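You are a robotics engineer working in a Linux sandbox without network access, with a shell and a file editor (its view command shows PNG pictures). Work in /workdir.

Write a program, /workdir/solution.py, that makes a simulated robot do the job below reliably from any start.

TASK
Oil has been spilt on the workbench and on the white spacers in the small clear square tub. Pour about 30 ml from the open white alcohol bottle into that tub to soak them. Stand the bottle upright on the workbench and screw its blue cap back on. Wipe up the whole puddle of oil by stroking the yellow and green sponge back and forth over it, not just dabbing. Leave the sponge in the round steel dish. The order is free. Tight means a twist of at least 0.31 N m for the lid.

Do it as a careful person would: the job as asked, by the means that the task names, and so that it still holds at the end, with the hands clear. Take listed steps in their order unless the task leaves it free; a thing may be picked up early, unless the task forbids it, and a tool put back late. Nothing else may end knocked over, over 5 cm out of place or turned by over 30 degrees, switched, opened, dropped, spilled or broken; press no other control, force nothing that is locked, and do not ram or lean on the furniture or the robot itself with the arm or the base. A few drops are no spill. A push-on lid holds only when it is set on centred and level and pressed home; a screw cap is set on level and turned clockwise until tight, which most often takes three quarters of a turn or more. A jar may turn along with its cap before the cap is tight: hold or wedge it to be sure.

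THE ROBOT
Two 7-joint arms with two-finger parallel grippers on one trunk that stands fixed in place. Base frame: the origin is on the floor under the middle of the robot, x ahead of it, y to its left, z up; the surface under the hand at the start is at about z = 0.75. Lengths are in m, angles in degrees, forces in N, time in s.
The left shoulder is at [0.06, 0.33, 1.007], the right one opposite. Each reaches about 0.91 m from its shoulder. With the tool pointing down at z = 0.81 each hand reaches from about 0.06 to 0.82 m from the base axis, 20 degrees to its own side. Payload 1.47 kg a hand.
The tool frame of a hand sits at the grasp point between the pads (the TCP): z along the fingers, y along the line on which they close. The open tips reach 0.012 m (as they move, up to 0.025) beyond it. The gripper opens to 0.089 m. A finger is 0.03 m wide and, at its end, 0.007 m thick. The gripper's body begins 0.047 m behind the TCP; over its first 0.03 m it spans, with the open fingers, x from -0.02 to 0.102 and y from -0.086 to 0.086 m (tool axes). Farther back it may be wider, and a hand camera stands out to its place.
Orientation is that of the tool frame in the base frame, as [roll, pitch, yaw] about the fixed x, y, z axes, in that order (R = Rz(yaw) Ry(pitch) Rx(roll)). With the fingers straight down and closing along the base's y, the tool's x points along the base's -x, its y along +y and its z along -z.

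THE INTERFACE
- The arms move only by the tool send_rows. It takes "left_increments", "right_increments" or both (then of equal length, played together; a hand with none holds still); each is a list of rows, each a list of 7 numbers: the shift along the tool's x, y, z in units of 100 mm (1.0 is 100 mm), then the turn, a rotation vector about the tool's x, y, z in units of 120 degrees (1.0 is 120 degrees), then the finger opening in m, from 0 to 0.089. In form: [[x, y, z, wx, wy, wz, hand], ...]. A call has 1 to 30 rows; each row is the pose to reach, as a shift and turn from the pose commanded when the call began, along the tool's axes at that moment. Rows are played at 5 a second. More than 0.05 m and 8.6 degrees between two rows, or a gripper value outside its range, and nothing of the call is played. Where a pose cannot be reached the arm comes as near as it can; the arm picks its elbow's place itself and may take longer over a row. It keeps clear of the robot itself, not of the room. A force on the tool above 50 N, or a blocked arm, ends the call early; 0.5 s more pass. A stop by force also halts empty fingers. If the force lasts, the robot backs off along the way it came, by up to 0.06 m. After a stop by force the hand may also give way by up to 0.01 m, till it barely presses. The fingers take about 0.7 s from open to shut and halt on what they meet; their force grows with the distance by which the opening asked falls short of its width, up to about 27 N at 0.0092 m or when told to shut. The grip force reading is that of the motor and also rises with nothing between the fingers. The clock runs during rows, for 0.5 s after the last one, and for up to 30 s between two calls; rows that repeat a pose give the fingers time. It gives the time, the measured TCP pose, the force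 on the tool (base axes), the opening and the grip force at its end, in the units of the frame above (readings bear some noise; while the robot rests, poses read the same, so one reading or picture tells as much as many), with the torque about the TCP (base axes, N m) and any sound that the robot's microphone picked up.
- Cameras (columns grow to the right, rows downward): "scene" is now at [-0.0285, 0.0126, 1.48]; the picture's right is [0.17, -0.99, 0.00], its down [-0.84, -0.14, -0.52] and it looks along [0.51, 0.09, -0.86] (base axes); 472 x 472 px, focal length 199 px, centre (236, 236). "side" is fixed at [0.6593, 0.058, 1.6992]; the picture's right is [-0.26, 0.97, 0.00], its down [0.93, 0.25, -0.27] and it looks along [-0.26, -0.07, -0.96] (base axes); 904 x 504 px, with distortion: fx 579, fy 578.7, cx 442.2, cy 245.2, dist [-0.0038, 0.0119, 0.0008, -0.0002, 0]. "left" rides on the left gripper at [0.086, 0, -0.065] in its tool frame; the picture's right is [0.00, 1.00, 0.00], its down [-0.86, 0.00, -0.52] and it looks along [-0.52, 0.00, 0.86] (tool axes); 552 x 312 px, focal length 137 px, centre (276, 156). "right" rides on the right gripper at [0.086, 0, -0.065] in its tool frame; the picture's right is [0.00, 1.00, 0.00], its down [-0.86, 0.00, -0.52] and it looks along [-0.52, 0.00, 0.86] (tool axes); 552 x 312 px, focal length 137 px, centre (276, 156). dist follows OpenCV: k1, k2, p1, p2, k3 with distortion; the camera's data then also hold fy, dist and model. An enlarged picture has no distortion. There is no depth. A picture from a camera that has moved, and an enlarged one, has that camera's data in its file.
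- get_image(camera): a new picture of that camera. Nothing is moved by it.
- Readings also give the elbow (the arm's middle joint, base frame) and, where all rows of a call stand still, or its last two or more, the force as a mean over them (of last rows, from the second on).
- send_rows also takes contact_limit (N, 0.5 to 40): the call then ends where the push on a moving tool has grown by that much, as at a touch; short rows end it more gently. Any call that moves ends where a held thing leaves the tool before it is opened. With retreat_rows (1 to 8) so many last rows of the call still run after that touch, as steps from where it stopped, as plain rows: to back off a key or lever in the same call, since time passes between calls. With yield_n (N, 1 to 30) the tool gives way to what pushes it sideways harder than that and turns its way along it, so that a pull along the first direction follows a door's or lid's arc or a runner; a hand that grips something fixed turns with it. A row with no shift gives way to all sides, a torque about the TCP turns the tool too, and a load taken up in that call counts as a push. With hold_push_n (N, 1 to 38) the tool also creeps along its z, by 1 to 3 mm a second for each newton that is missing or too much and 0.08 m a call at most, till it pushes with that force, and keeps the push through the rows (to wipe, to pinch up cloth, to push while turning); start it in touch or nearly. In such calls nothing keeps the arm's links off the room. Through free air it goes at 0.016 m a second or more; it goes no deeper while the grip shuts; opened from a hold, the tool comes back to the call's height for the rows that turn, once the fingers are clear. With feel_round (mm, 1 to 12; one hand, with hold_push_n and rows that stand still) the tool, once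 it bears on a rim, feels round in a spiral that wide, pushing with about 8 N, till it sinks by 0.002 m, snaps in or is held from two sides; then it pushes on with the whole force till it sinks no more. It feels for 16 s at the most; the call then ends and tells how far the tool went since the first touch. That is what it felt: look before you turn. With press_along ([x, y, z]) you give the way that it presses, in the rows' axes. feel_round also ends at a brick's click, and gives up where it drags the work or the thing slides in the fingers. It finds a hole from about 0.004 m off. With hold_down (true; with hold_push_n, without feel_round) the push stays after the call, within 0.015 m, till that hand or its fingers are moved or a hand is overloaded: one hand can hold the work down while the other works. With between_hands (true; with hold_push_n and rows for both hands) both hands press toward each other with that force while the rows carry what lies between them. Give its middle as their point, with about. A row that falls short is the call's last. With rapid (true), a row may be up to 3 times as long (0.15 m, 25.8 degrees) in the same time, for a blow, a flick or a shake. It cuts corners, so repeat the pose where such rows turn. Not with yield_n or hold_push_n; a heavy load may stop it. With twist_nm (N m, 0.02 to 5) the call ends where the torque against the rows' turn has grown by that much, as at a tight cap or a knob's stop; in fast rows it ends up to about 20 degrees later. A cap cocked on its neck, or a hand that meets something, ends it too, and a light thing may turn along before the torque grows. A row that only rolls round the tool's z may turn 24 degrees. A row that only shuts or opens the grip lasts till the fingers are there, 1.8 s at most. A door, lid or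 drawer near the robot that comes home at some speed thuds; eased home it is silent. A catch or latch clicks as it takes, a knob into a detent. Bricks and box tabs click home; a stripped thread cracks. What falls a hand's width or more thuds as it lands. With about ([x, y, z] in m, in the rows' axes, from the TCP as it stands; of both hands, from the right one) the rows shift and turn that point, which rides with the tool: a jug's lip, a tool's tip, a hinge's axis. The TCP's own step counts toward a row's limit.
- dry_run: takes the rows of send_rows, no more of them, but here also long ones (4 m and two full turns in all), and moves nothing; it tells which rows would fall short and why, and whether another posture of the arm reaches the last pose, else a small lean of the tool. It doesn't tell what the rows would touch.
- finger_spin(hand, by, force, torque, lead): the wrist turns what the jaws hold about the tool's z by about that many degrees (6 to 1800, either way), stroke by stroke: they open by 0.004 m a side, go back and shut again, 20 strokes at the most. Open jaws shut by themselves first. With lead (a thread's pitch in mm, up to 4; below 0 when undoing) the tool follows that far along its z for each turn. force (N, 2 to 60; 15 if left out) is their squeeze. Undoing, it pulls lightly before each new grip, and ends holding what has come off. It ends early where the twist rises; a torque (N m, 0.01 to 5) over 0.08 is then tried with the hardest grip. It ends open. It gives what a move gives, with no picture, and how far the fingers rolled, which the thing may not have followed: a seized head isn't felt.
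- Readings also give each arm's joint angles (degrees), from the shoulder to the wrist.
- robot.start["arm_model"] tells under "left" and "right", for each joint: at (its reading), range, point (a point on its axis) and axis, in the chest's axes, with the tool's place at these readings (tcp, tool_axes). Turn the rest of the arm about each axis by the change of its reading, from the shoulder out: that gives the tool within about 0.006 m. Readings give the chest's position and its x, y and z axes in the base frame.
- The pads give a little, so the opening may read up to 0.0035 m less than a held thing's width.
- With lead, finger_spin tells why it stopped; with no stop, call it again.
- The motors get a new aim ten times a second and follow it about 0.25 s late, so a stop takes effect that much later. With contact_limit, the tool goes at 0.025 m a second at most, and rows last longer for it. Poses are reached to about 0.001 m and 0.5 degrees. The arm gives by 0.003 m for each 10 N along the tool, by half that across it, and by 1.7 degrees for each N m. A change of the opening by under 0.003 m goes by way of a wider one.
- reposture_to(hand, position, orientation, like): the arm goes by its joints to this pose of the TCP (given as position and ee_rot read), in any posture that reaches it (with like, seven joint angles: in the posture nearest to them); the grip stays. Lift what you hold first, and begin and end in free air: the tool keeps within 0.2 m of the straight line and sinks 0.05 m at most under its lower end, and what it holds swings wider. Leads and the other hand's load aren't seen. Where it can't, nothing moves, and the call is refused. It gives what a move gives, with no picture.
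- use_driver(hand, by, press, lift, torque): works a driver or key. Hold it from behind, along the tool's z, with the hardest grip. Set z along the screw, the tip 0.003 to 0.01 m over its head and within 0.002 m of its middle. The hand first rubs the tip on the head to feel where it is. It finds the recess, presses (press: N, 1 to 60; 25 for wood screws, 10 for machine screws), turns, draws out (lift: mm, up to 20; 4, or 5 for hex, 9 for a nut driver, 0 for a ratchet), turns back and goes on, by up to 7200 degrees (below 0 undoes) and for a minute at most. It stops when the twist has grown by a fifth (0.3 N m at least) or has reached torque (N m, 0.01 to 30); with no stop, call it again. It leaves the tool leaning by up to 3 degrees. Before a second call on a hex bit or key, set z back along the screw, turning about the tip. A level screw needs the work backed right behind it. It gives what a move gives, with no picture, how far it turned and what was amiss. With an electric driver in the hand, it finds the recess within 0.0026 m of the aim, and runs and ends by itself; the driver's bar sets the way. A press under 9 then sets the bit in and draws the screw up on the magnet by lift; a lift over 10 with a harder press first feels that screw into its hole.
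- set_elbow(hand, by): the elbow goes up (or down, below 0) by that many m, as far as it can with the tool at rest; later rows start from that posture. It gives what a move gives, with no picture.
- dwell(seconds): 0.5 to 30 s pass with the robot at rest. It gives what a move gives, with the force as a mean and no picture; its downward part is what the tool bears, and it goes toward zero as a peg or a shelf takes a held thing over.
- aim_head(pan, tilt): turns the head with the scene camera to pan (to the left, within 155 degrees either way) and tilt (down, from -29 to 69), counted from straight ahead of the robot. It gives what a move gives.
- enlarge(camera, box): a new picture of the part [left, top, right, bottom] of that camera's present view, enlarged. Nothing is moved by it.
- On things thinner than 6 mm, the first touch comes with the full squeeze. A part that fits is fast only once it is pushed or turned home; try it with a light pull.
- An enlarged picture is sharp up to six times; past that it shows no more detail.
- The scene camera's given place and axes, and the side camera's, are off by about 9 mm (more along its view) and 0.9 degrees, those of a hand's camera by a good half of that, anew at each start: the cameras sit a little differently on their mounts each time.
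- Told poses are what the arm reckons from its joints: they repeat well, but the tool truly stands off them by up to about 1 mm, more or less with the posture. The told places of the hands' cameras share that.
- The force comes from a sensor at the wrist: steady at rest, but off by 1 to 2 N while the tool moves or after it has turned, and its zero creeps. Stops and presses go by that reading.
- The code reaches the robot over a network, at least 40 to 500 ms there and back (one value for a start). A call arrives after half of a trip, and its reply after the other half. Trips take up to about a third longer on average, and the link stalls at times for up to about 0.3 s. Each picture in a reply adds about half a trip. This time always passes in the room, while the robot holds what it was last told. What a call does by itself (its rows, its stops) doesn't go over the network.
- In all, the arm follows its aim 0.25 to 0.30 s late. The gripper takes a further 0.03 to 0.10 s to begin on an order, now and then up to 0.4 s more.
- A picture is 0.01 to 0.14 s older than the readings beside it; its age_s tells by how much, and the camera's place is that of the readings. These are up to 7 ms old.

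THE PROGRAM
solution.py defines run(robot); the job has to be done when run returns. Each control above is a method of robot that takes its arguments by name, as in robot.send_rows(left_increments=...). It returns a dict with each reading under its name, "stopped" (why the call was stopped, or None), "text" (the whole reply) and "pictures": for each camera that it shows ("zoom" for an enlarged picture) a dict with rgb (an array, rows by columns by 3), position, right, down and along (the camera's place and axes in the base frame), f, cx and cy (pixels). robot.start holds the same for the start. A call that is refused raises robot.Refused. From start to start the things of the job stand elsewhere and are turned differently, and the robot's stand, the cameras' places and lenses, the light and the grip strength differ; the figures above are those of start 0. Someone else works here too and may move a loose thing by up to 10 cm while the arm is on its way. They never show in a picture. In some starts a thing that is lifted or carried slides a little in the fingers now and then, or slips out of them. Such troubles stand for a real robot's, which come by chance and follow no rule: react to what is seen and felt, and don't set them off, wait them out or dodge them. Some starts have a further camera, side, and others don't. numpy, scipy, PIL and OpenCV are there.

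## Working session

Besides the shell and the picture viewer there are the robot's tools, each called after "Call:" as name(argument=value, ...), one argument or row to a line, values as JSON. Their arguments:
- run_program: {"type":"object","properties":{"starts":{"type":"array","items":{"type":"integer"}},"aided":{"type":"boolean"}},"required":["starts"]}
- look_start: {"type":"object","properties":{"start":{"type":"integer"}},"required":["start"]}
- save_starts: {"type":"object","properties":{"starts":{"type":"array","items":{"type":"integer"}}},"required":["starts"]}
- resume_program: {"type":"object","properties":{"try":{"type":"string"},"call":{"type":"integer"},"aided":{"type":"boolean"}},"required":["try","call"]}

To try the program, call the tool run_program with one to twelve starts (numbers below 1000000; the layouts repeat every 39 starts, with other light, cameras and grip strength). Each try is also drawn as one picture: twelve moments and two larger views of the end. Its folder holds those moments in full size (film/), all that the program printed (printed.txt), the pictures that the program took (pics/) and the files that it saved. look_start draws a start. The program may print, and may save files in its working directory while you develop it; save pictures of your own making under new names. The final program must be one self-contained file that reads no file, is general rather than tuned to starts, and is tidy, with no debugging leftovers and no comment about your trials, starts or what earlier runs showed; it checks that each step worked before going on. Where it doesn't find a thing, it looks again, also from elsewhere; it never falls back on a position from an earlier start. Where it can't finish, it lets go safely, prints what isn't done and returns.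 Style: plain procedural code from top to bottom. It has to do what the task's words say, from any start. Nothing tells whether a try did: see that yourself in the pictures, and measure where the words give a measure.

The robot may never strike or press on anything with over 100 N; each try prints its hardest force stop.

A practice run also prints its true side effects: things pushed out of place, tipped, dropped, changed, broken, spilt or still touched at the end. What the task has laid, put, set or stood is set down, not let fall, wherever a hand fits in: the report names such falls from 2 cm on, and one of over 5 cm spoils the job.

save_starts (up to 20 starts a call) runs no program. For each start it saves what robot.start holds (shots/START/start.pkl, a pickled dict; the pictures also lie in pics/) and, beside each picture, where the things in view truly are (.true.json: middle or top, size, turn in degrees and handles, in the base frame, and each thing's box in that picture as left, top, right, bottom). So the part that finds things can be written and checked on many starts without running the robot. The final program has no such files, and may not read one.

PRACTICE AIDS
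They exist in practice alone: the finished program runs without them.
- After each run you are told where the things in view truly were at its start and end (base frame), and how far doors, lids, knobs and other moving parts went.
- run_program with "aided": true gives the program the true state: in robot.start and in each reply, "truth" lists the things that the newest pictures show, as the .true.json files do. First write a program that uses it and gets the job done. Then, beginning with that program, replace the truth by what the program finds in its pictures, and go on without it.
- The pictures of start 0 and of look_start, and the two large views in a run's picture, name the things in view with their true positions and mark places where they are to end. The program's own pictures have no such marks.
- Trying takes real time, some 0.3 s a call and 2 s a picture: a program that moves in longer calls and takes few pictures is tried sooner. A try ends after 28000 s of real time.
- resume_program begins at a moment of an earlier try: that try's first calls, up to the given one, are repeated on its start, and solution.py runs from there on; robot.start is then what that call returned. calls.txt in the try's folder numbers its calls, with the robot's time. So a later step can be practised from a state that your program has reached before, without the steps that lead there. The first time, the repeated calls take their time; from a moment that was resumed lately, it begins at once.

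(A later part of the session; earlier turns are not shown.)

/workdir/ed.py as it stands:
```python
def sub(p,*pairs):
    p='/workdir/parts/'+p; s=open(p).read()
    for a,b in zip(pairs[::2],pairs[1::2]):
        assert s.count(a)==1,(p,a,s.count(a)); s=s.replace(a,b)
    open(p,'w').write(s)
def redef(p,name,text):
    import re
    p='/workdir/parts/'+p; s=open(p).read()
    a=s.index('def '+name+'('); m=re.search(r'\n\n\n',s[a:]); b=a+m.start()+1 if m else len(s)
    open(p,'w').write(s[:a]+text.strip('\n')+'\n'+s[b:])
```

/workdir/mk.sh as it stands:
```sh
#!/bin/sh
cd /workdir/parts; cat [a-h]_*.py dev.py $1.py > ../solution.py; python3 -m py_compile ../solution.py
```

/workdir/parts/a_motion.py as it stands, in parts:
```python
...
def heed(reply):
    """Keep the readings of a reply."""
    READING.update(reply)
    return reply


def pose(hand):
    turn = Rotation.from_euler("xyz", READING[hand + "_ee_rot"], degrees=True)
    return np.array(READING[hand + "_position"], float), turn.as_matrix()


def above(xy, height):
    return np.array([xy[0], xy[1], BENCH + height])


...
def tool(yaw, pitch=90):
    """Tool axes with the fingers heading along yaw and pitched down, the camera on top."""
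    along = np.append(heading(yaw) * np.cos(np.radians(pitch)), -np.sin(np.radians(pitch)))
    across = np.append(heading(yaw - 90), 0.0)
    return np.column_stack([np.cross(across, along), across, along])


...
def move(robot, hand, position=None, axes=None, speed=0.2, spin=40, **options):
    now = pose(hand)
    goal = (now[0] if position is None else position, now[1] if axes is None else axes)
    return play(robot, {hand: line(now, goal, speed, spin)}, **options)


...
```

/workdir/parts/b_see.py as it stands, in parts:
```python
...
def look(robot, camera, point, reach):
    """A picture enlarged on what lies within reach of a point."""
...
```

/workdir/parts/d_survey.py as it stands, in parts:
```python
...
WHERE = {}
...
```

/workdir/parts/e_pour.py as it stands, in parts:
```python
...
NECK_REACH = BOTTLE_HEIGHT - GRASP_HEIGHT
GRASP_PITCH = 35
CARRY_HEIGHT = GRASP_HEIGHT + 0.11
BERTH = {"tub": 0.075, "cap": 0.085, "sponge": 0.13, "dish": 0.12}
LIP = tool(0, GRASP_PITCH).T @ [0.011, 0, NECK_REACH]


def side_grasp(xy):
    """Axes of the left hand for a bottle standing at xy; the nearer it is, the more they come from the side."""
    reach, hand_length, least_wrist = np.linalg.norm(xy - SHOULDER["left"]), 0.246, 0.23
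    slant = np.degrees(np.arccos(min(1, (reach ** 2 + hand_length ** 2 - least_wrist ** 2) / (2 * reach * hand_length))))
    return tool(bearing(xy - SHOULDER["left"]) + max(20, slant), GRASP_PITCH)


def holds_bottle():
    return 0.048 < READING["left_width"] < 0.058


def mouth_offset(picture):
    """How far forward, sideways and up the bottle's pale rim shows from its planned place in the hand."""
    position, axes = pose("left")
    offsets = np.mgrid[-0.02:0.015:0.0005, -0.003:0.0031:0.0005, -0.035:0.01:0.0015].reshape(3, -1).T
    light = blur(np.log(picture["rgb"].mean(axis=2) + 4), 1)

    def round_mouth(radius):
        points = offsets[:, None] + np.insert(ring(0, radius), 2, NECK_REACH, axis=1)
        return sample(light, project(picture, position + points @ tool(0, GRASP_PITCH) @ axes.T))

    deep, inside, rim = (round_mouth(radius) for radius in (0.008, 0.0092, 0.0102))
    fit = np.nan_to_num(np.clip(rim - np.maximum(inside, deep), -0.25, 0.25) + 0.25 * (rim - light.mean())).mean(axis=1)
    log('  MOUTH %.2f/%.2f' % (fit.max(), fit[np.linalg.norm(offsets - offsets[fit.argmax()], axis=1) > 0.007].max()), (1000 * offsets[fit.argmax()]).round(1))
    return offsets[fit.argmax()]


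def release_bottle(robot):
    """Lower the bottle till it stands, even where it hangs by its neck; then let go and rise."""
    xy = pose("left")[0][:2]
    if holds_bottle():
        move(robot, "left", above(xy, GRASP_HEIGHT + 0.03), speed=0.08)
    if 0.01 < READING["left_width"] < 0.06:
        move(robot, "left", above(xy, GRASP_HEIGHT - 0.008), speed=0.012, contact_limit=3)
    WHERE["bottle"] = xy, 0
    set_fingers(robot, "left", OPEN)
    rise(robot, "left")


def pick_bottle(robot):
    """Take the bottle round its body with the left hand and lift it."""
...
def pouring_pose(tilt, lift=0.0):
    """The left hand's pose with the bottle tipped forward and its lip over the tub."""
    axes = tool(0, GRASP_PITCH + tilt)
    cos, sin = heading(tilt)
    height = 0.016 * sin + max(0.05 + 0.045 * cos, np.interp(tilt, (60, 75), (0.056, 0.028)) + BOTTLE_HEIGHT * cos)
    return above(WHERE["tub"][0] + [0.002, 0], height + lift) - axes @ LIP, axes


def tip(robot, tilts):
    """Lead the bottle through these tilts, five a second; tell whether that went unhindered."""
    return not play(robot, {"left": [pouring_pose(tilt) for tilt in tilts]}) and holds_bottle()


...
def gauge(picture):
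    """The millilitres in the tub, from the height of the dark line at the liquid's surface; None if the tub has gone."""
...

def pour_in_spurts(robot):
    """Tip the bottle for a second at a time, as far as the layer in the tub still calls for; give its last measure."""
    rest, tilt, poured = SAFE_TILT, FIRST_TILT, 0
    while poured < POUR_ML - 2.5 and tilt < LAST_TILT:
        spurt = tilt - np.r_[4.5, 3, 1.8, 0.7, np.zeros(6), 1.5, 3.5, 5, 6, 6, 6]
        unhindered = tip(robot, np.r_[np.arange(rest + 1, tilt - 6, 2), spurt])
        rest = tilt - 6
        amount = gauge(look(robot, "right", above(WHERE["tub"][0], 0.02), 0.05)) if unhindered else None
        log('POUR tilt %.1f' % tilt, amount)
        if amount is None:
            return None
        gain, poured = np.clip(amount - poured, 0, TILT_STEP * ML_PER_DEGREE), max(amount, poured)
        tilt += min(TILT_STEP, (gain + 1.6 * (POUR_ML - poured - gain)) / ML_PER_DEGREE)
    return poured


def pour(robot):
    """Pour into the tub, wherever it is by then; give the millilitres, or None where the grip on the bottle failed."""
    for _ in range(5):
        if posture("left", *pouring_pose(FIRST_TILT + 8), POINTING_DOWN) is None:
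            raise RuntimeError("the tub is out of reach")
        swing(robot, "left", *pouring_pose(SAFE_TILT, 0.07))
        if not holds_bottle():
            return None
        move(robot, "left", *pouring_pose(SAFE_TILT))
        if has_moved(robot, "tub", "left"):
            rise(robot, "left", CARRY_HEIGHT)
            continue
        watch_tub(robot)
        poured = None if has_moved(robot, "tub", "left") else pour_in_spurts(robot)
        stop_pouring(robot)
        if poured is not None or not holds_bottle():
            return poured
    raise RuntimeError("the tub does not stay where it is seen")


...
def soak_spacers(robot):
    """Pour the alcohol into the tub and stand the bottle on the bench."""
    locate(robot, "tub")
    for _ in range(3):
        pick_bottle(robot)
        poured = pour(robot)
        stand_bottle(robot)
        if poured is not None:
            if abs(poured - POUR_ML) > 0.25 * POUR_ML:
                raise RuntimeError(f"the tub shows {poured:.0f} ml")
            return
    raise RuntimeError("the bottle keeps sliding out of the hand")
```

```bash
cd /workdir; cat parts/f_cap.py parts/g_wipe.py; cat parts/full.py parts/fullm.py parts/fullw.py
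```

```text
# ---------------------------------------------------------------- capping

TIGHT = 0.31
CAP_GRASP = 0.028
CAP_OPENING = 0.055
ON_RIM = BOTTLE_HEIGHT + CAP_GRASP
SEATED = ON_RIM - 0.005


def holds_cap():
    return 0.025 < READING["left_width"] < 0.033


def cap_yaw(xy):
    """A yaw that gives the left hand room over the cap, with the wrist wound back as far as may be."""
    return max(bearing(xy - SHOULDER["left"]) + np.arange(150, -151, -15),
               key=lambda yaw: min(0.04, clearance(hand_points(above(xy, CAP_GRASP), tool(yaw), CAP_OPENING), "cap")))


def pick_cap(robot):
    """Take the cap from above with the left hand and lift it."""
    for _ in range(8):
        xy = locate(robot, "cap")[0]
        yaw = cap_yaw(xy)
        hover(robot, "left", xy, yaw)
        GRIP["left"] = CAP_OPENING
        move(robot, "left", above(xy, CAP_GRASP + 0.04))
        if has_moved(robot, "cap", "left"):
            continue
        xy = WHERE["cap"][0]
        if not move(robot, "left", above(xy, CAP_GRASP), tool(yaw), contact_limit=5):
            set_fingers(robot, "left", 0)
            move(robot, "left", above(xy, CAP_GRASP + 0.04), tool(yaw), speed=0.06)
            if holds_cap():
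                return
    raise RuntimeError("the cap could not be picked up")


def lay_cap_down(robot):
    """Put the cap back where it lay, if the left hand holds it."""
    if not holds_cap():
        return
    hover(robot, "left", WHERE["cap"][0], cap_yaw(WHERE["cap"][0]))
    move(robot, "left", above(WHERE["cap"][0], CAP_GRASP + 0.02))
    move(robot, "left", above(WHERE["cap"][0], CAP_GRASP - 0.002), speed=0.012, contact_limit=3)
    set_fingers(robot, "left", CAP_OPENING)
    rise(robot, "left")


def find_mouth(robot):
    """Hold the cap over the bottle's mouth, the wrist wound back for screwing."""
    for _ in range(5):
        xy = locate(robot, "bottle")[0]
        hover(robot, "left", xy, bearing(xy - SHOULDER["left"]) + 155, ON_RIM + 0.055)
        if not holds_cap() or not has_moved(robot, "bottle", "left"):
            return
    raise RuntimeError("the bottle does not stay where it is seen")


def is_hemmed_in(xy):
    return holding_room(xy)[0] < -0.01 or np.linalg.norm(xy - SHOULDER["left"]) > HOVER_REACH


def steady_bottle(robot):
    """Take hold of the standing bottle with the right hand; tell whether that worked."""
    xy = WHERE["bottle"][0]
    slant = holding_room(xy)[1]
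    position, axes = holding_pose(xy, slant, 0.1)
    swing(robot, "right", position + 0.07 * UP - 0.03 * axes[:, 2], axes, CAMERA_UNDERNEATH)
    move(robot, "right", position, axes)
    move(robot, "right", *holding_pose(xy, slant, 0.05))
    if has_moved(robot, "bottle", "left") or move(robot, "right", *holding_pose(xy, slant), contact_limit=4):
        return False
    return 0.048 < set_fingers(robot, "right", 0) < 0.058


def free_bottle(robot):
    """Open the right hand, draw it back along its fingers and park it."""
    set_fingers(robot, "right", OPEN)
    position, axes = pose("right")
    move(robot, "right", position - 0.1 * axes[:, 2], speed=0.12)
    park(robot, "right")


def seat_cap(robot):
    """Set the cap level on the neck; tell whether it sank over the rim."""
    has_moved(robot, "bottle", "left")
    xy, axes = WHERE["bottle"][0], tool(bearing(pose("left")[1][:, 0]))
    move(robot, "left", above(xy, ON_RIM + 0.012), axes, speed=0.08)
    move(robot, "left", above(xy, ON_RIM - 0.012), axes, speed=0.008, contact_limit=3)
    if holds_cap() and pose("left")[0][2] > BENCH + SEATED:
        play(robot, {"left": [pose("left")] * 10}, hold_push_n=8, feel_round=5)
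    return holds_cap() and pose("left")[0][2] < BENCH + SEATED


def roll_cap(robot, angles, **options):
    position, axes = pose("left")
    return play(robot, {"left": [(position, axes @ turned(UP, angle)) for angle in angles]}, **options)


def screw_cap(robot):
    """Turn the seated cap clockwise till it is tight and let it go; undo one that jams early, for it is cocked."""
    turns = 0
    for _ in range(5):
        wrist, slack = READING["left_joint angles"][6], READING["left_ft_torque"][2]
        stopped = roll_cap(robot, np.arange(6, wrist + 150, 6), hold_push_n=5, twist_nm=1.2 * TIGHT)
        turns += (wrist - READING["left_joint angles"][6]) / 360
        if stopped and turns < 0.3:
            roll_cap(robot, np.arange(-6, -360 * turns - 15, -6))
            return False
        for _ in range(8):
            if stopped and READING["left_ft_torque"][2] - slack < 1.5 * TIGHT:
                roll_cap(robot, [1.5, 1.5])
        twist = READING["left_ft_torque"][2]
        set_fingers(robot, "left", CAP_OPENING)
        log('TWIST %.2f turns %.2f' % (twist - READING["left_ft_torque"][2], turns))
        if twist - READING["left_ft_torque"][2] > 1.25 * TIGHT:
            return True
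        roll_cap(robot, np.arange(-20, READING["left_joint angles"][6] - 150, -20))
        set_fingers(robot, "left", 0)
    set_fingers(robot, "left", CAP_OPENING)
    raise RuntimeError("the cap does not come tight")


def looks_capped(robot):
    xy, top = WHERE["bottle"][0], SOLIDS["bottle"][0][0]
    return np.nanmedian(tints(look(robot, "left", above(xy, top), 0.05), ring(xy, 0.007), top)[:, BLUE]) > 0.28


def cap_bottle(robot):
    """Screw the cap on with the left hand while the right one holds the bottle."""
    for _ in range(6):
        if is_hemmed_in(locate(robot, "bottle")[0]):
            lay_cap_down(robot)
            pick_bottle(robot)
            stand_bottle(robot)
        if not holds_cap():
            pick_cap(robot)
            carry(robot, "left", "cap", WHERE["bottle"][0], pose("left")[1])
        find_mouth(robot)
        if not holds_cap() or is_hemmed_in(WHERE["bottle"][0]):
            continue
        steady = steady_bottle(robot)
        tight = steady and seat_cap(robot) and screw_cap(robot)
        rise(robot, "left")
        free_bottle(robot)
        if tight and looks_capped(robot):
            del WHERE["cap"]
            park(robot, "left")
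            return
        if steady:
            lay_cap_down(robot)
    raise RuntimeError("the cap could not be set on the bottle")


# ---------------------------------------------------------------- wiping

SPONGE_GRASP = 0.036
SPONGE_SQUEEZE = 0.045
LEAST_PUDDLE = 300


def holds_sponge():
    return 0 < GRIP["right"] <= SPONGE_SQUEEZE and READING["right_grasp_force"] > 1.5


def pick_sponge(robot):
    """Take the sponge across its width with the right hand and lift it."""
    for _ in range(8):
        xy, yaw = locate(robot, "sponge")
        yaw = (yaw + 90) % 180 - 90
        rise(robot, "right")
        set_fingers(robot, "right", OPEN)
        hover(robot, "right", xy, yaw)
        move(robot, "right", above(xy, SPONGE_GRASP + 0.06))
        if has_moved(robot, "sponge", "right"):
            continue
        xy, axes = WHERE["sponge"][0], tool(yaw + (WHERE["sponge"][1] - yaw + 90) % 180 - 90)
        move(robot, "right", above(xy, SPONGE_GRASP), axes, contact_limit=5)
        if pose("right")[0][2] < BENCH + SPONGE_GRASP + 0.008:
            set_fingers(robot, "right", SPONGE_SQUEEZE)
            move(robot, "right", above(xy, SPONGE_GRASP + 0.065), axes, speed=0.06)
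            if holds_sponge():
                return
    raise RuntimeError("the sponge could not be picked up")


def sponge_is_lost():
    """Whether the sponge has left the hand; it is then to be looked for under the hand."""
    if not holds_sponge():
        WHERE["sponge"] = pose("right")[0][:2], bearing(pose("right")[1][:, 0])
    return not holds_sponge()


def sponge_room(xy, height, yaw, *ignored):
    """The clearance of the right hand with the sponge in it."""
    sponge = above(xy, height) + box_points((-0.048, -0.033, 0), (0.048, 0.033, SPONGE_GRASP)) @ tool(yaw).T
    return clearance(np.vstack([sponge, hand_points(above(xy, height), tool(yaw), SPONGE_SQUEEZE)]), "sponge", *ignored)


def plan_strokes(oil):
    """Strokes (yaw, start, end) across the sponge's width that cover the oil and a margin round it about twice."""
    middle = oil.mean(axis=0)
    cells = grid((0, 0), 0.15, 0.005).reshape(-1, 2)
    cells = cells[np.linalg.norm(middle + cells[:, None] - oil[::3], axis=2).min(axis=1) < 0.008]
    lanes = []
    for yaw in range(-90, 91, 15):
        along, across = cells @ heading(yaw), cells @ heading(yaw + 90)
        steps = np.arange(min(across.min(), -0.02) - 0.015, max(across.max(), 0.02) + 0.02, 0.01)
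        for offset in np.arange(along.min() + 0.005, along.max(), 0.008):
            places = middle + offset * heading(yaw) + steps[:, None] * heading(yaw + 90)
            stretches, _ = ndimage.label([sponge_room(xy, SPONGE_GRASP, yaw) > 0.003 for xy in places])
            free = stretches == 1 + np.bincount(stretches, minlength=2)[1:].argmax()
            if free.sum() > 5:
                passed = np.ptp(np.clip(across + [[-0.03], [0.03]], steps[free][0], steps[free][-1]), axis=0)
                spared = 0.05 ** ((abs(along - offset) < 0.04) * passed / 0.06)
                lanes.append((spared, yaw, places[free][0], places[free][-1]))
    dirt, strokes = np.ones(len(cells)), []
    while lanes and len(strokes) < 7 and dirt.max() > 0.005:
        spared, *stroke = min(lanes, key=lambda lane: dirt @ lane[0])
        strokes.append(stroke)
        dirt *= spared
    return strokes


def rub(robot, yaw, start, end):
    """Press the sponge on the bench and stroke it back and forth four times between two places."""
    middle = (start + end) / 2
    for height, speed in ((0.11, 0.2), (SPONGE_GRASP, 0.07)):
        if holds_sponge():
            move(robot, "right", above(middle, height), tool(yaw), speed)
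    if holds_sponge():
        swings = np.sin(np.linspace(0, 8 * np.pi, 61)[1:])
        play(robot, {"right": [(above(middle + part * (end - middle), SPONGE_GRASP), tool(yaw)) for part in swings]},
             hold_push_n=5)
        rise(robot, "right", 0.11)


def oil_left(robot, oil):
    """What is still to be seen of the oil."""
    middle = oil.mean(axis=0)
    cells = grid(middle, 0.12, 0.002)
    surface = bench_map([look(robot, camera, above(middle, 0), 0.14) for camera in ("scene", "left")], cells)
    rest = cells[oil_patch(surface, bare_wood(surface))]
    return rest[np.linalg.norm(rest[:, None] - oil, axis=2).min(axis=1) < 0.02]


def find_oil(robot):
    """The puddle as first seen, or else as new overviews show it."""
    if len(BENCH_MAP["oil"]) > LEAST_PUDDLE:
        return BENCH_MAP["oil"]
    for views in fresh_views(robot):
        surface = bench_map(views, BENCH_MAP["cells"])
        patch = oil_patch(surface, bare_wood(surface))
        if patch.sum() > LEAST_PUDDLE:
            return BENCH_MAP["cells"][patch]
    raise RuntimeError("the oil is nowhere to be seen")


def wipe_oil(robot):
    """Stroke the sponge over the puddle till none of it shows."""
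    park(robot, "left")
    oil = find_oil(robot)
    for _ in range(6):
        strokes = sorted(plan_strokes(oil), key=lambda stroke: stroke[0])
        if not holds_sponge():
            pick_sponge(robot)
        if not carry(robot, "right", "sponge", oil.mean(axis=0), tool(0)):
            hover(robot, "right", oil.mean(axis=0), 0)
        for stroke in strokes:
            rub(robot, *stroke)
        if sponge_is_lost():
            continue
        park(robot, "right")
        oil = oil_left(robot, oil)
        if not len(oil):
            return
    raise RuntimeError("some oil is left")


def wedge_sponge(robot, xy, yaw):
    """Squeeze the sponge, rock it down into the dish, which is a little too small for it, and tuck its ends in."""
    lean = leaning("right", xy)

    def over_dish(height, rock=0, ahead=0):
        return above(xy + ahead * heading(yaw), 0) + lean @ (height * UP), lean @ tool(yaw, 90 + rock)

    move(robot, "right", *over_dish(0.09))
    set_fingers(robot, "right", 0.028)
    if sponge_is_lost():
        return
    rocking = zip(np.linspace(0.065, SPONGE_GRASP, 40), 12 * np.sin(np.linspace(0, 8 * np.pi, 40)))
    play(robot, {"right": [over_dish(0.08), over_dish(0.07)] + [over_dish(*step) for step in rocking]})
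    set_fingers(robot, "right", 0.072)
    WHERE["sponge"] = xy, yaw
    rise(robot, "right", 0.11)
    set_fingers(robot, "right", 0.03)
    for end in (-1, 1):
        clear, touching = (over_dish(height, ahead=0.028 * end) for height in (0.11, 0.07))
        tuck = line(clear, touching, speed=0.06) + line(touching, over_dish(0.05, ahead=0.016 * end), speed=0.02)
        move(robot, "right", *clear)
        play(robot, {"right": tuck + tuck[::-1] + [clear]})
    GRIP["right"] = OPEN


def leave_sponge(robot):
    """Put the sponge into the dish and see that it stays there."""
    for _ in range(6):
        xy = locate(robot, "dish")[0]
        if not holds_sponge():
            pick_sponge(robot)
        yaw = max(bearing(xy - SHOULDER["right"]) + np.array([-75, 75, -50, 50, 0]), key=lambda yaw: min(
            0.03, sponge_room(xy, SPONGE_GRASP, yaw, "dish"), sponge_room(viewpoint("right", xy, yaw), 0.14, yaw)))
        beside = viewpoint("right", xy, yaw)
        hover(robot, "right", beside, yaw)
        move(robot, "right", above(beside, 0.14))
        if sponge_is_lost() or has_moved(robot, "dish", "right"):
            continue
        wedge_sponge(robot, WHERE["dish"][0], yaw)
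        move(robot, "right", above(beside, 0.16), tool(yaw))
        if sits_in_dish(look(robot, "right", above(xy, 0.03), 0.08)):
            return
    raise RuntimeError("the sponge could not be put into the dish")


def sits_in_dish(picture):
    """Whether the dish's rim still shows at its place, with the sponge amid it."""
    xy, rim = WHERE["dish"][0], OUTLINES["dish"][0][0]
    cells = grid(xy, 0.07, 0.001)
    fit, _ = outline_fits("dish", picture, cells, [0])
    sponge = np.nanmean(tints(picture, ring(xy, 0.02), rim + 0.018)[:, GREEN] > 0.15)
    log('INDISH %.2f %.2f' % (fit[np.linalg.norm(cells - xy, axis=2) < 0.012].max(), sponge))
    return fit[np.linalg.norm(cells - xy, axis=2) < 0.012].max() > 0.2 and sponge > 0.9
def after(name,extra):
    f=globals()[name]
    def g(robot,*a):
        r=f(robot,*a); extra(robot); return r
    globals()[name]=g
def see_oil(robot):
    cv2.imwrite('oil%d.png'%robot.n,look(robot,'scene',above(BENCH_MAP['oil'].mean(0),0),0.1)['rgb'][...,::-1])
after('survey',lambda r:(log(WHERE),save(r),see_oil(r)))
after('soak_spacers',save); after('cap_bottle',save)
after('wipe_oil',lambda r:(save(r),see_oil(r)))
def after(name,extra):
    f=globals()[name]
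    def g(robot,*a):
        r=f(robot,*a); extra(robot); return r
    globals()[name]=g
def see_oil(robot):
    cv2.imwrite('oil%d.png'%robot.n,look(robot,'scene',above(BENCH_MAP['oil'].mean(0),0),0.1)['rgb'][...,::-1])
after('survey',lambda r:(log(WHERE),save(r),see_oil(r)))
after('soak_spacers',save); after('cap_bottle',save)
after('wipe_oil',lambda r:(save(r),see_oil(r)))
def before(fn,name):
    f=globals()[fn]; done=[]
    def g(robot,*a):
        if not done:
            done.append(1); rng=np.random.default_rng(int(1e6*READING['t'])+len(fn))
            d=rng.uniform(0.04,0.1)*heading(rng.uniform(0,360))
            if name in('tub','bottle') and np.linalg.norm(WHERE[name][0]+d-SHOULDER['left'])>0.62: d=-d
            WHERE[name]=WHERE[name][0]+d,WHERE[name][1]+rng.uniform(-20,20); log('FALSIFIED',name,d)
        return f(robot,*a)
    globals()[fn]=g
for fn,name in (('pick_bottle','bottle'),('pour','tub'),('pick_cap','cap'),('find_mouth','bottle'),('pick_sponge','sponge'),('leave_sponge','dish')): before(fn,name)
def after(name,extra):
    f=globals()[name]
    def g(robot,*a):
        r=f(robot,*a); extra(robot); return r
    globals()[name]=g
def see_oil(robot):
    cv2.imwrite('oil%d.png'%robot.n,look(robot,'scene',above(BENCH_MAP['oil'].mean(0),0),0.1)['rgb'][...,::-1])
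after('survey',lambda r:(log(WHERE),save(r),see_oil(r)))
after('soak_spacers',save); after('cap_bottle',save)
after('wipe_oil',lambda r:(save(r),see_oil(r)))
after('pour',lambda r: holds_bottle() and weigh(r))
```

```bash
cd /workdir; cat ed.py; cat > /tmp/e.py <<'EOF'
import sys; sys.path.insert(0,'/workdir')
from ed import *
sub('e_pour','''LIP = tool(0, GRASP_PITCH).T @ [0.011, 0, NECK_REACH]
''','''MOUTH = {"gripped": np.zeros(3), "slide": np.zeros(3)}
''',
'''def mouth_offset(picture):
    """How far forward, sideways and up the bottle's pale rim shows from its planned place in the hand."""
    position, axes = pose("left")
''','''def mouth_offset(robot):
    """How far forward, sideways and up the bottle's pale rim shows from its planned place in the hand."""
    position, axes = pose("left")[0], pose("left")[1] @ tool(0, GRASP_PITCH).T
    picture = look(robot, "left", position + NECK_REACH * axes[:, 2], 0.045)
''',
'''position + points @ tool(0, GRASP_PITCH) @ axes.T''','''position + points @ axes.T''',
'''    return offsets[fit.argmax()]

''','''    return offsets[fit.argmax()]


def grip_is_firm(robot):
    """Note how far the bottle's mouth has slid since the fingers shut; tell whether that is little enough for pouring."""
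    if holds_bottle():
        MOUTH["slide"] = mouth_offset(robot) - MOUTH["gripped"]
    return holds_bottle() and np.linalg.norm(MOUTH["slide"]) < 0.011

''',
'''            if holds_bottle():
                move(robot, "left", above(xy, CARRY_HEIGHT), side_grasp(xy), speed=0.06)
            if holds_bottle():
''','''            if holds_bottle():
                MOUTH["gripped"] = mouth_offset(robot)
                move(robot, "left", above(xy, CARRY_HEIGHT), side_grasp(xy), speed=0.06)
            if grip_is_firm(robot):
''',
'''    return above(WHERE["tub"][0] + [0.002, 0], height + lift) - axes @ LIP, axes
''','''    lip = tool(0, GRASP_PITCH).T @ (MOUTH["slide"] + [0.011, 0, NECK_REACH])
    return above(WHERE["tub"][0], height + lift) - axes @ lip, axes
''',
'''def pour_in_spurts(robot):''','''def read_tub(robot, least):
    """The gauge's reading, once the liquid has settled: the tub is known to hold at least so much."""
    for _ in range(4):
        amount = gauge(look(robot, "right", above(WHERE["tub"][0], 0.02), 0.05))
        if amount is not None and amount > least - 2:
            break
        heed(robot.dwell(seconds=1))
    return amount


def pour_in_spurts(robot):''',
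'''1.5, 3.5, 5, 6, 6, 6]
        unhindered = tip(''','''1.5, 3.5, 5, np.full(6, 6)]
        unhindered = grip_is_firm(robot) and tip(''',
'''amount = gauge(look(robot, "right", above(WHERE["tub"][0], 0.02), 0.05)) if unhindered else None''','''amount = read_tub(robot, poured) if unhindered else None''',
'''        if not holds_bottle():
            return None
''','''        if not grip_is_firm(robot):
            return None
''',
'''if poured is not None or not holds_bottle():''','''if poured is not None or not grip_is_firm(robot):''',
'''    for _ in range(3):
        pick_bottle(robot)''','''    for _ in range(6):
        pick_bottle(robot)''',
'the bottle keeps sliding out of the hand','the bottle keeps sliding in the hand')
EOF
python3 /tmp/e.py; ./mk.sh full; diff parts_v2/e_pour.py parts/e_pour.py | head -150
```

```text
def sub(p,*pairs):
    p='/workdir/parts/'+p; s=open(p).read()
    for a,b in zip(pairs[::2],pairs[1::2]):
        assert s.count(a)==1,(p,a,s.count(a)); s=s.replace(a,b)
    open(p,'w').write(s)
def redef(p,name,text):
    import re
    p='/workdir/parts/'+p; s=open(p).read()
    a=s.index('def '+name+'('); m=re.search(r'\n\n\n',s[a:]); b=a+m.start()+1 if m else len(s)
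    open(p,'w').write(s[:a]+text.strip('\n')+'\n'+s[b:])
10a11
> NECK_REACH = BOTTLE_HEIGHT - GRASP_HEIGHT
14c15
< LIP = tool(0, GRASP_PITCH).T @ [0.011, 0, BOTTLE_HEIGHT - GRASP_HEIGHT]
---
> LIP = tool(0, GRASP_PITCH).T @ [0.011, 0, NECK_REACH]
27a29,44
> def mouth_offset(picture):
>     """How far forward, sideways and up the bottle's pale rim shows from its planned place in the hand."""
>     position, axes = pose("left")
>     offsets = np.mgrid[-0.02:0.015:0.0005, -0.003:0.0031:0.0005, -0.035:0.01:0.0015].reshape(3, -1).T
>     light = blur(np.log(picture["rgb"].mean(axis=2) + 4), 1)
> 
>     def round_mouth(radius):
>         points = offsets[:, None] + np.insert(ring(0, radius), 2, NECK_REACH, axis=1)
>         return sample(light, project(picture, position + points @ tool(0, GRASP_PITCH) @ axes.T))
> 
>     deep, inside, rim = (round_mouth(radius) for radius in (0.008, 0.0092, 0.0102))
>     fit = np.nan_to_num(np.clip(rim - np.maximum(inside, deep), -0.25, 0.25) + 0.25 * (rim - light.mean())).mean(axis=1)
>     log('  MOUTH %.2f/%.2f' % (fit.max(), fit[np.linalg.norm(offsets - offsets[fit.argmax()], axis=1) > 0.007].max()), (1000 * offsets[fit.argmax()]).round(1))
>     return offsets[fit.argmax()]
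> 
> 
130a148,149
>         if posture("left", *pouring_pose(FIRST_TILT + 8), POINTING_DOWN) is None:
>             raise RuntimeError("the tub is out of reach")Traceback (most recent call last):
  File "/tmp/e.py", line 3, in <module>
    sub('e_pour','''LIP = tool(0, GRASP_PITCH).T @ [0.011, 0, NECK_REACH]
    ~~~^^^^^^^^^^^^^^^^^^^^^^^^^^^^^^^^^^^^^^^^^^^^^^^^^^^^^^^^^^^^^^^^^^
    ''','''MOUTH = {"gripped": np.zeros(3), "slide": np.zeros(3)}
    ^^^^^^^^^^^^^^^^^^^^^^^^^^^^^^^^^^^^^^^^^^^^^^^^^^^^^^^^^^^^^
    ...<57 lines>...
            pick_bottle(robot)''',
            ^^^^^^^^^^^^^^^^^^^^^^
    'the bottle keeps sliding out of the hand','the bottle keeps sliding in the hand')
    ^^^^^^^^^^^^^^^^^^^^^^^^^^^^^^^^^^^^^^^^^^^^^^^^^^^^^^^^^^^^^^^^^^^^^^^^^^^^^^^^^^
  File "/workdir/ed.py", line 2, in sub
    p='/workdir/parts/'+p; s=open(p).read()
                             ~~~~^^^
FileNotFoundError: [Errno 2] No such file or directory: '/workdir/parts/e_pour'
```

```bash
cd /workdir; sed -i "s/sub('e_pour'/sub('e_pour.py'/" /tmp/e.py; python3 /tmp/e.py; ./mk.sh full; grep -n "grip_is_firm\|LIP\|read_tub" solution.py; cat pourlog.sh ev.py t22.py
```

```text
576:def grip_is_firm(robot):
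611:            if grip_is_firm(robot):
669:def read_tub(robot, least):
684:        unhindered = grip_is_firm(robot) and tip(robot, np.r_[np.arange(rest + 1, tilt - 6, 2), spurt])
686:        amount = read_tub(robot, poured) if unhindered else None
701:        if not grip_is_firm(robot):
710:        if poured is not None or not grip_is_firm(robot):
#!/bin/sh
for d in "$@"; do echo -n "$d: "; grep -A1 '  gauge' $d/log.txt | awk '/gauge/{g=$2; f=$3; ft=$4} /POUR/{ if ($4+0>0) printf "%s>%s(%s %s) ",$3,g,f,ft; else {n++; if(f>m)m=f; if(ft<l||l==0)l=ft}} END{printf " empty:%d max %s foot %s\n",n,m,l}'; done
# events per run: things seen away from their true start place, slips
from data import *
import re,sys
for d in sys.argv[1:]:
    if not os.path.exists(d+'/log.txt'): continue
    try: n=startno(d)%39
    except: continue
    T=truth(n); out=[]; done=set(); c=0
    for l in open(d+'/log.txt'):
        m=re.match(r'#(\d+)',l)
        if m: c=int(m[1])
        m=re.match(r'== pick_(\w+)',l)
        if m: done.add(m[1])
        m=re.match(r'  spot (\w+) (\w+) (\S+) \S+ \[(.*)\]',l)
        if m and m[1] not in done:
            e=np.array(m[4].split(),float)-T[NAMES[m[1]]]['centre'][:2]
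            if np.linalg.norm(e)>0.012: out.append(f'#{c} {m[1]} {m[2]} off {e.round(3)}')
        if re.match(r'  spot .* None',l): out.append(f'#{c}'+l.rstrip()[6:])
        if 'left the tool' in l or 'thud' in l or 'crack' in l: out.append(f'#{c} SLIP/THUD')
        if 'blocked' in l or 'short' in l or 'above 50' in l: out.append(f'#{c} '+l[-120:].strip())
    print(d,'; '.join(out)[:600])
from data import *
import sys,re
def log(*a): pass
exec(src())
ims=[]
for d in sys.argv[1:]:
    Z=dict(zooms(d,globals())); L=open(d+'/log.txt').read().split('\n'); row=[]
    for i,l in enumerate(L):
        if l.startswith('POUR'):
            n=int(re.match(r'#(\d+)',L[i-2])[1]); t=float(l.split()[2])
            im=cv2.resize(Z[n]['rgb'][:,116:436],(256,250))
            cv2.putText(im,'%.1f %.0f'%(t,float(l.split()[3])),(2,12),0,0.4,(255,255,0)); row.append(im)
    ims.append(np.hstack(row[-5:]))
Image.fromarray(np.vstack(ims)).save('v/m.png')
```

```bash
cd /workdir; cat > /tmp/e.py <<'EOF'
import sys; sys.path.insert(0,'/workdir')
from ed import *
sub('e_pour.py','''MOUTH = {"gripped": np.zeros(3), "slide": np.zeros(3)}
''','''LIP = tool(0, GRASP_PITCH).T @ [0.011, 0, NECK_REACH]
MOUTH_AS_GRIPPED = np.zeros(3)
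''',
'''MOUTH["gripped"] = mouth_offset''','''MOUTH_AS_GRIPPED[:] = mouth_offset''',
'''    lip = tool(0, GRASP_PITCH).T @ (MOUTH["slide"] + [0.011, 0, NECK_REACH])
    return above(WHERE["tub"][0], height + lift) - axes @ lip, axes
''','''    return above(WHERE["tub"][0], height + lift) - axes @ LIP, axes
''')
redef('e_pour.py','grip_is_firm','''
def grip_is_firm(robot):
    """Whether the bottle still sits in the hand about as it was gripped."""
    return holds_bottle() and np.linalg.norm(mouth_offset(robot) - MOUTH_AS_GRIPPED) < 0.011
''')
EOF
python3 /tmp/e.py; ./mk.sh full
```

```text
(no output)
```

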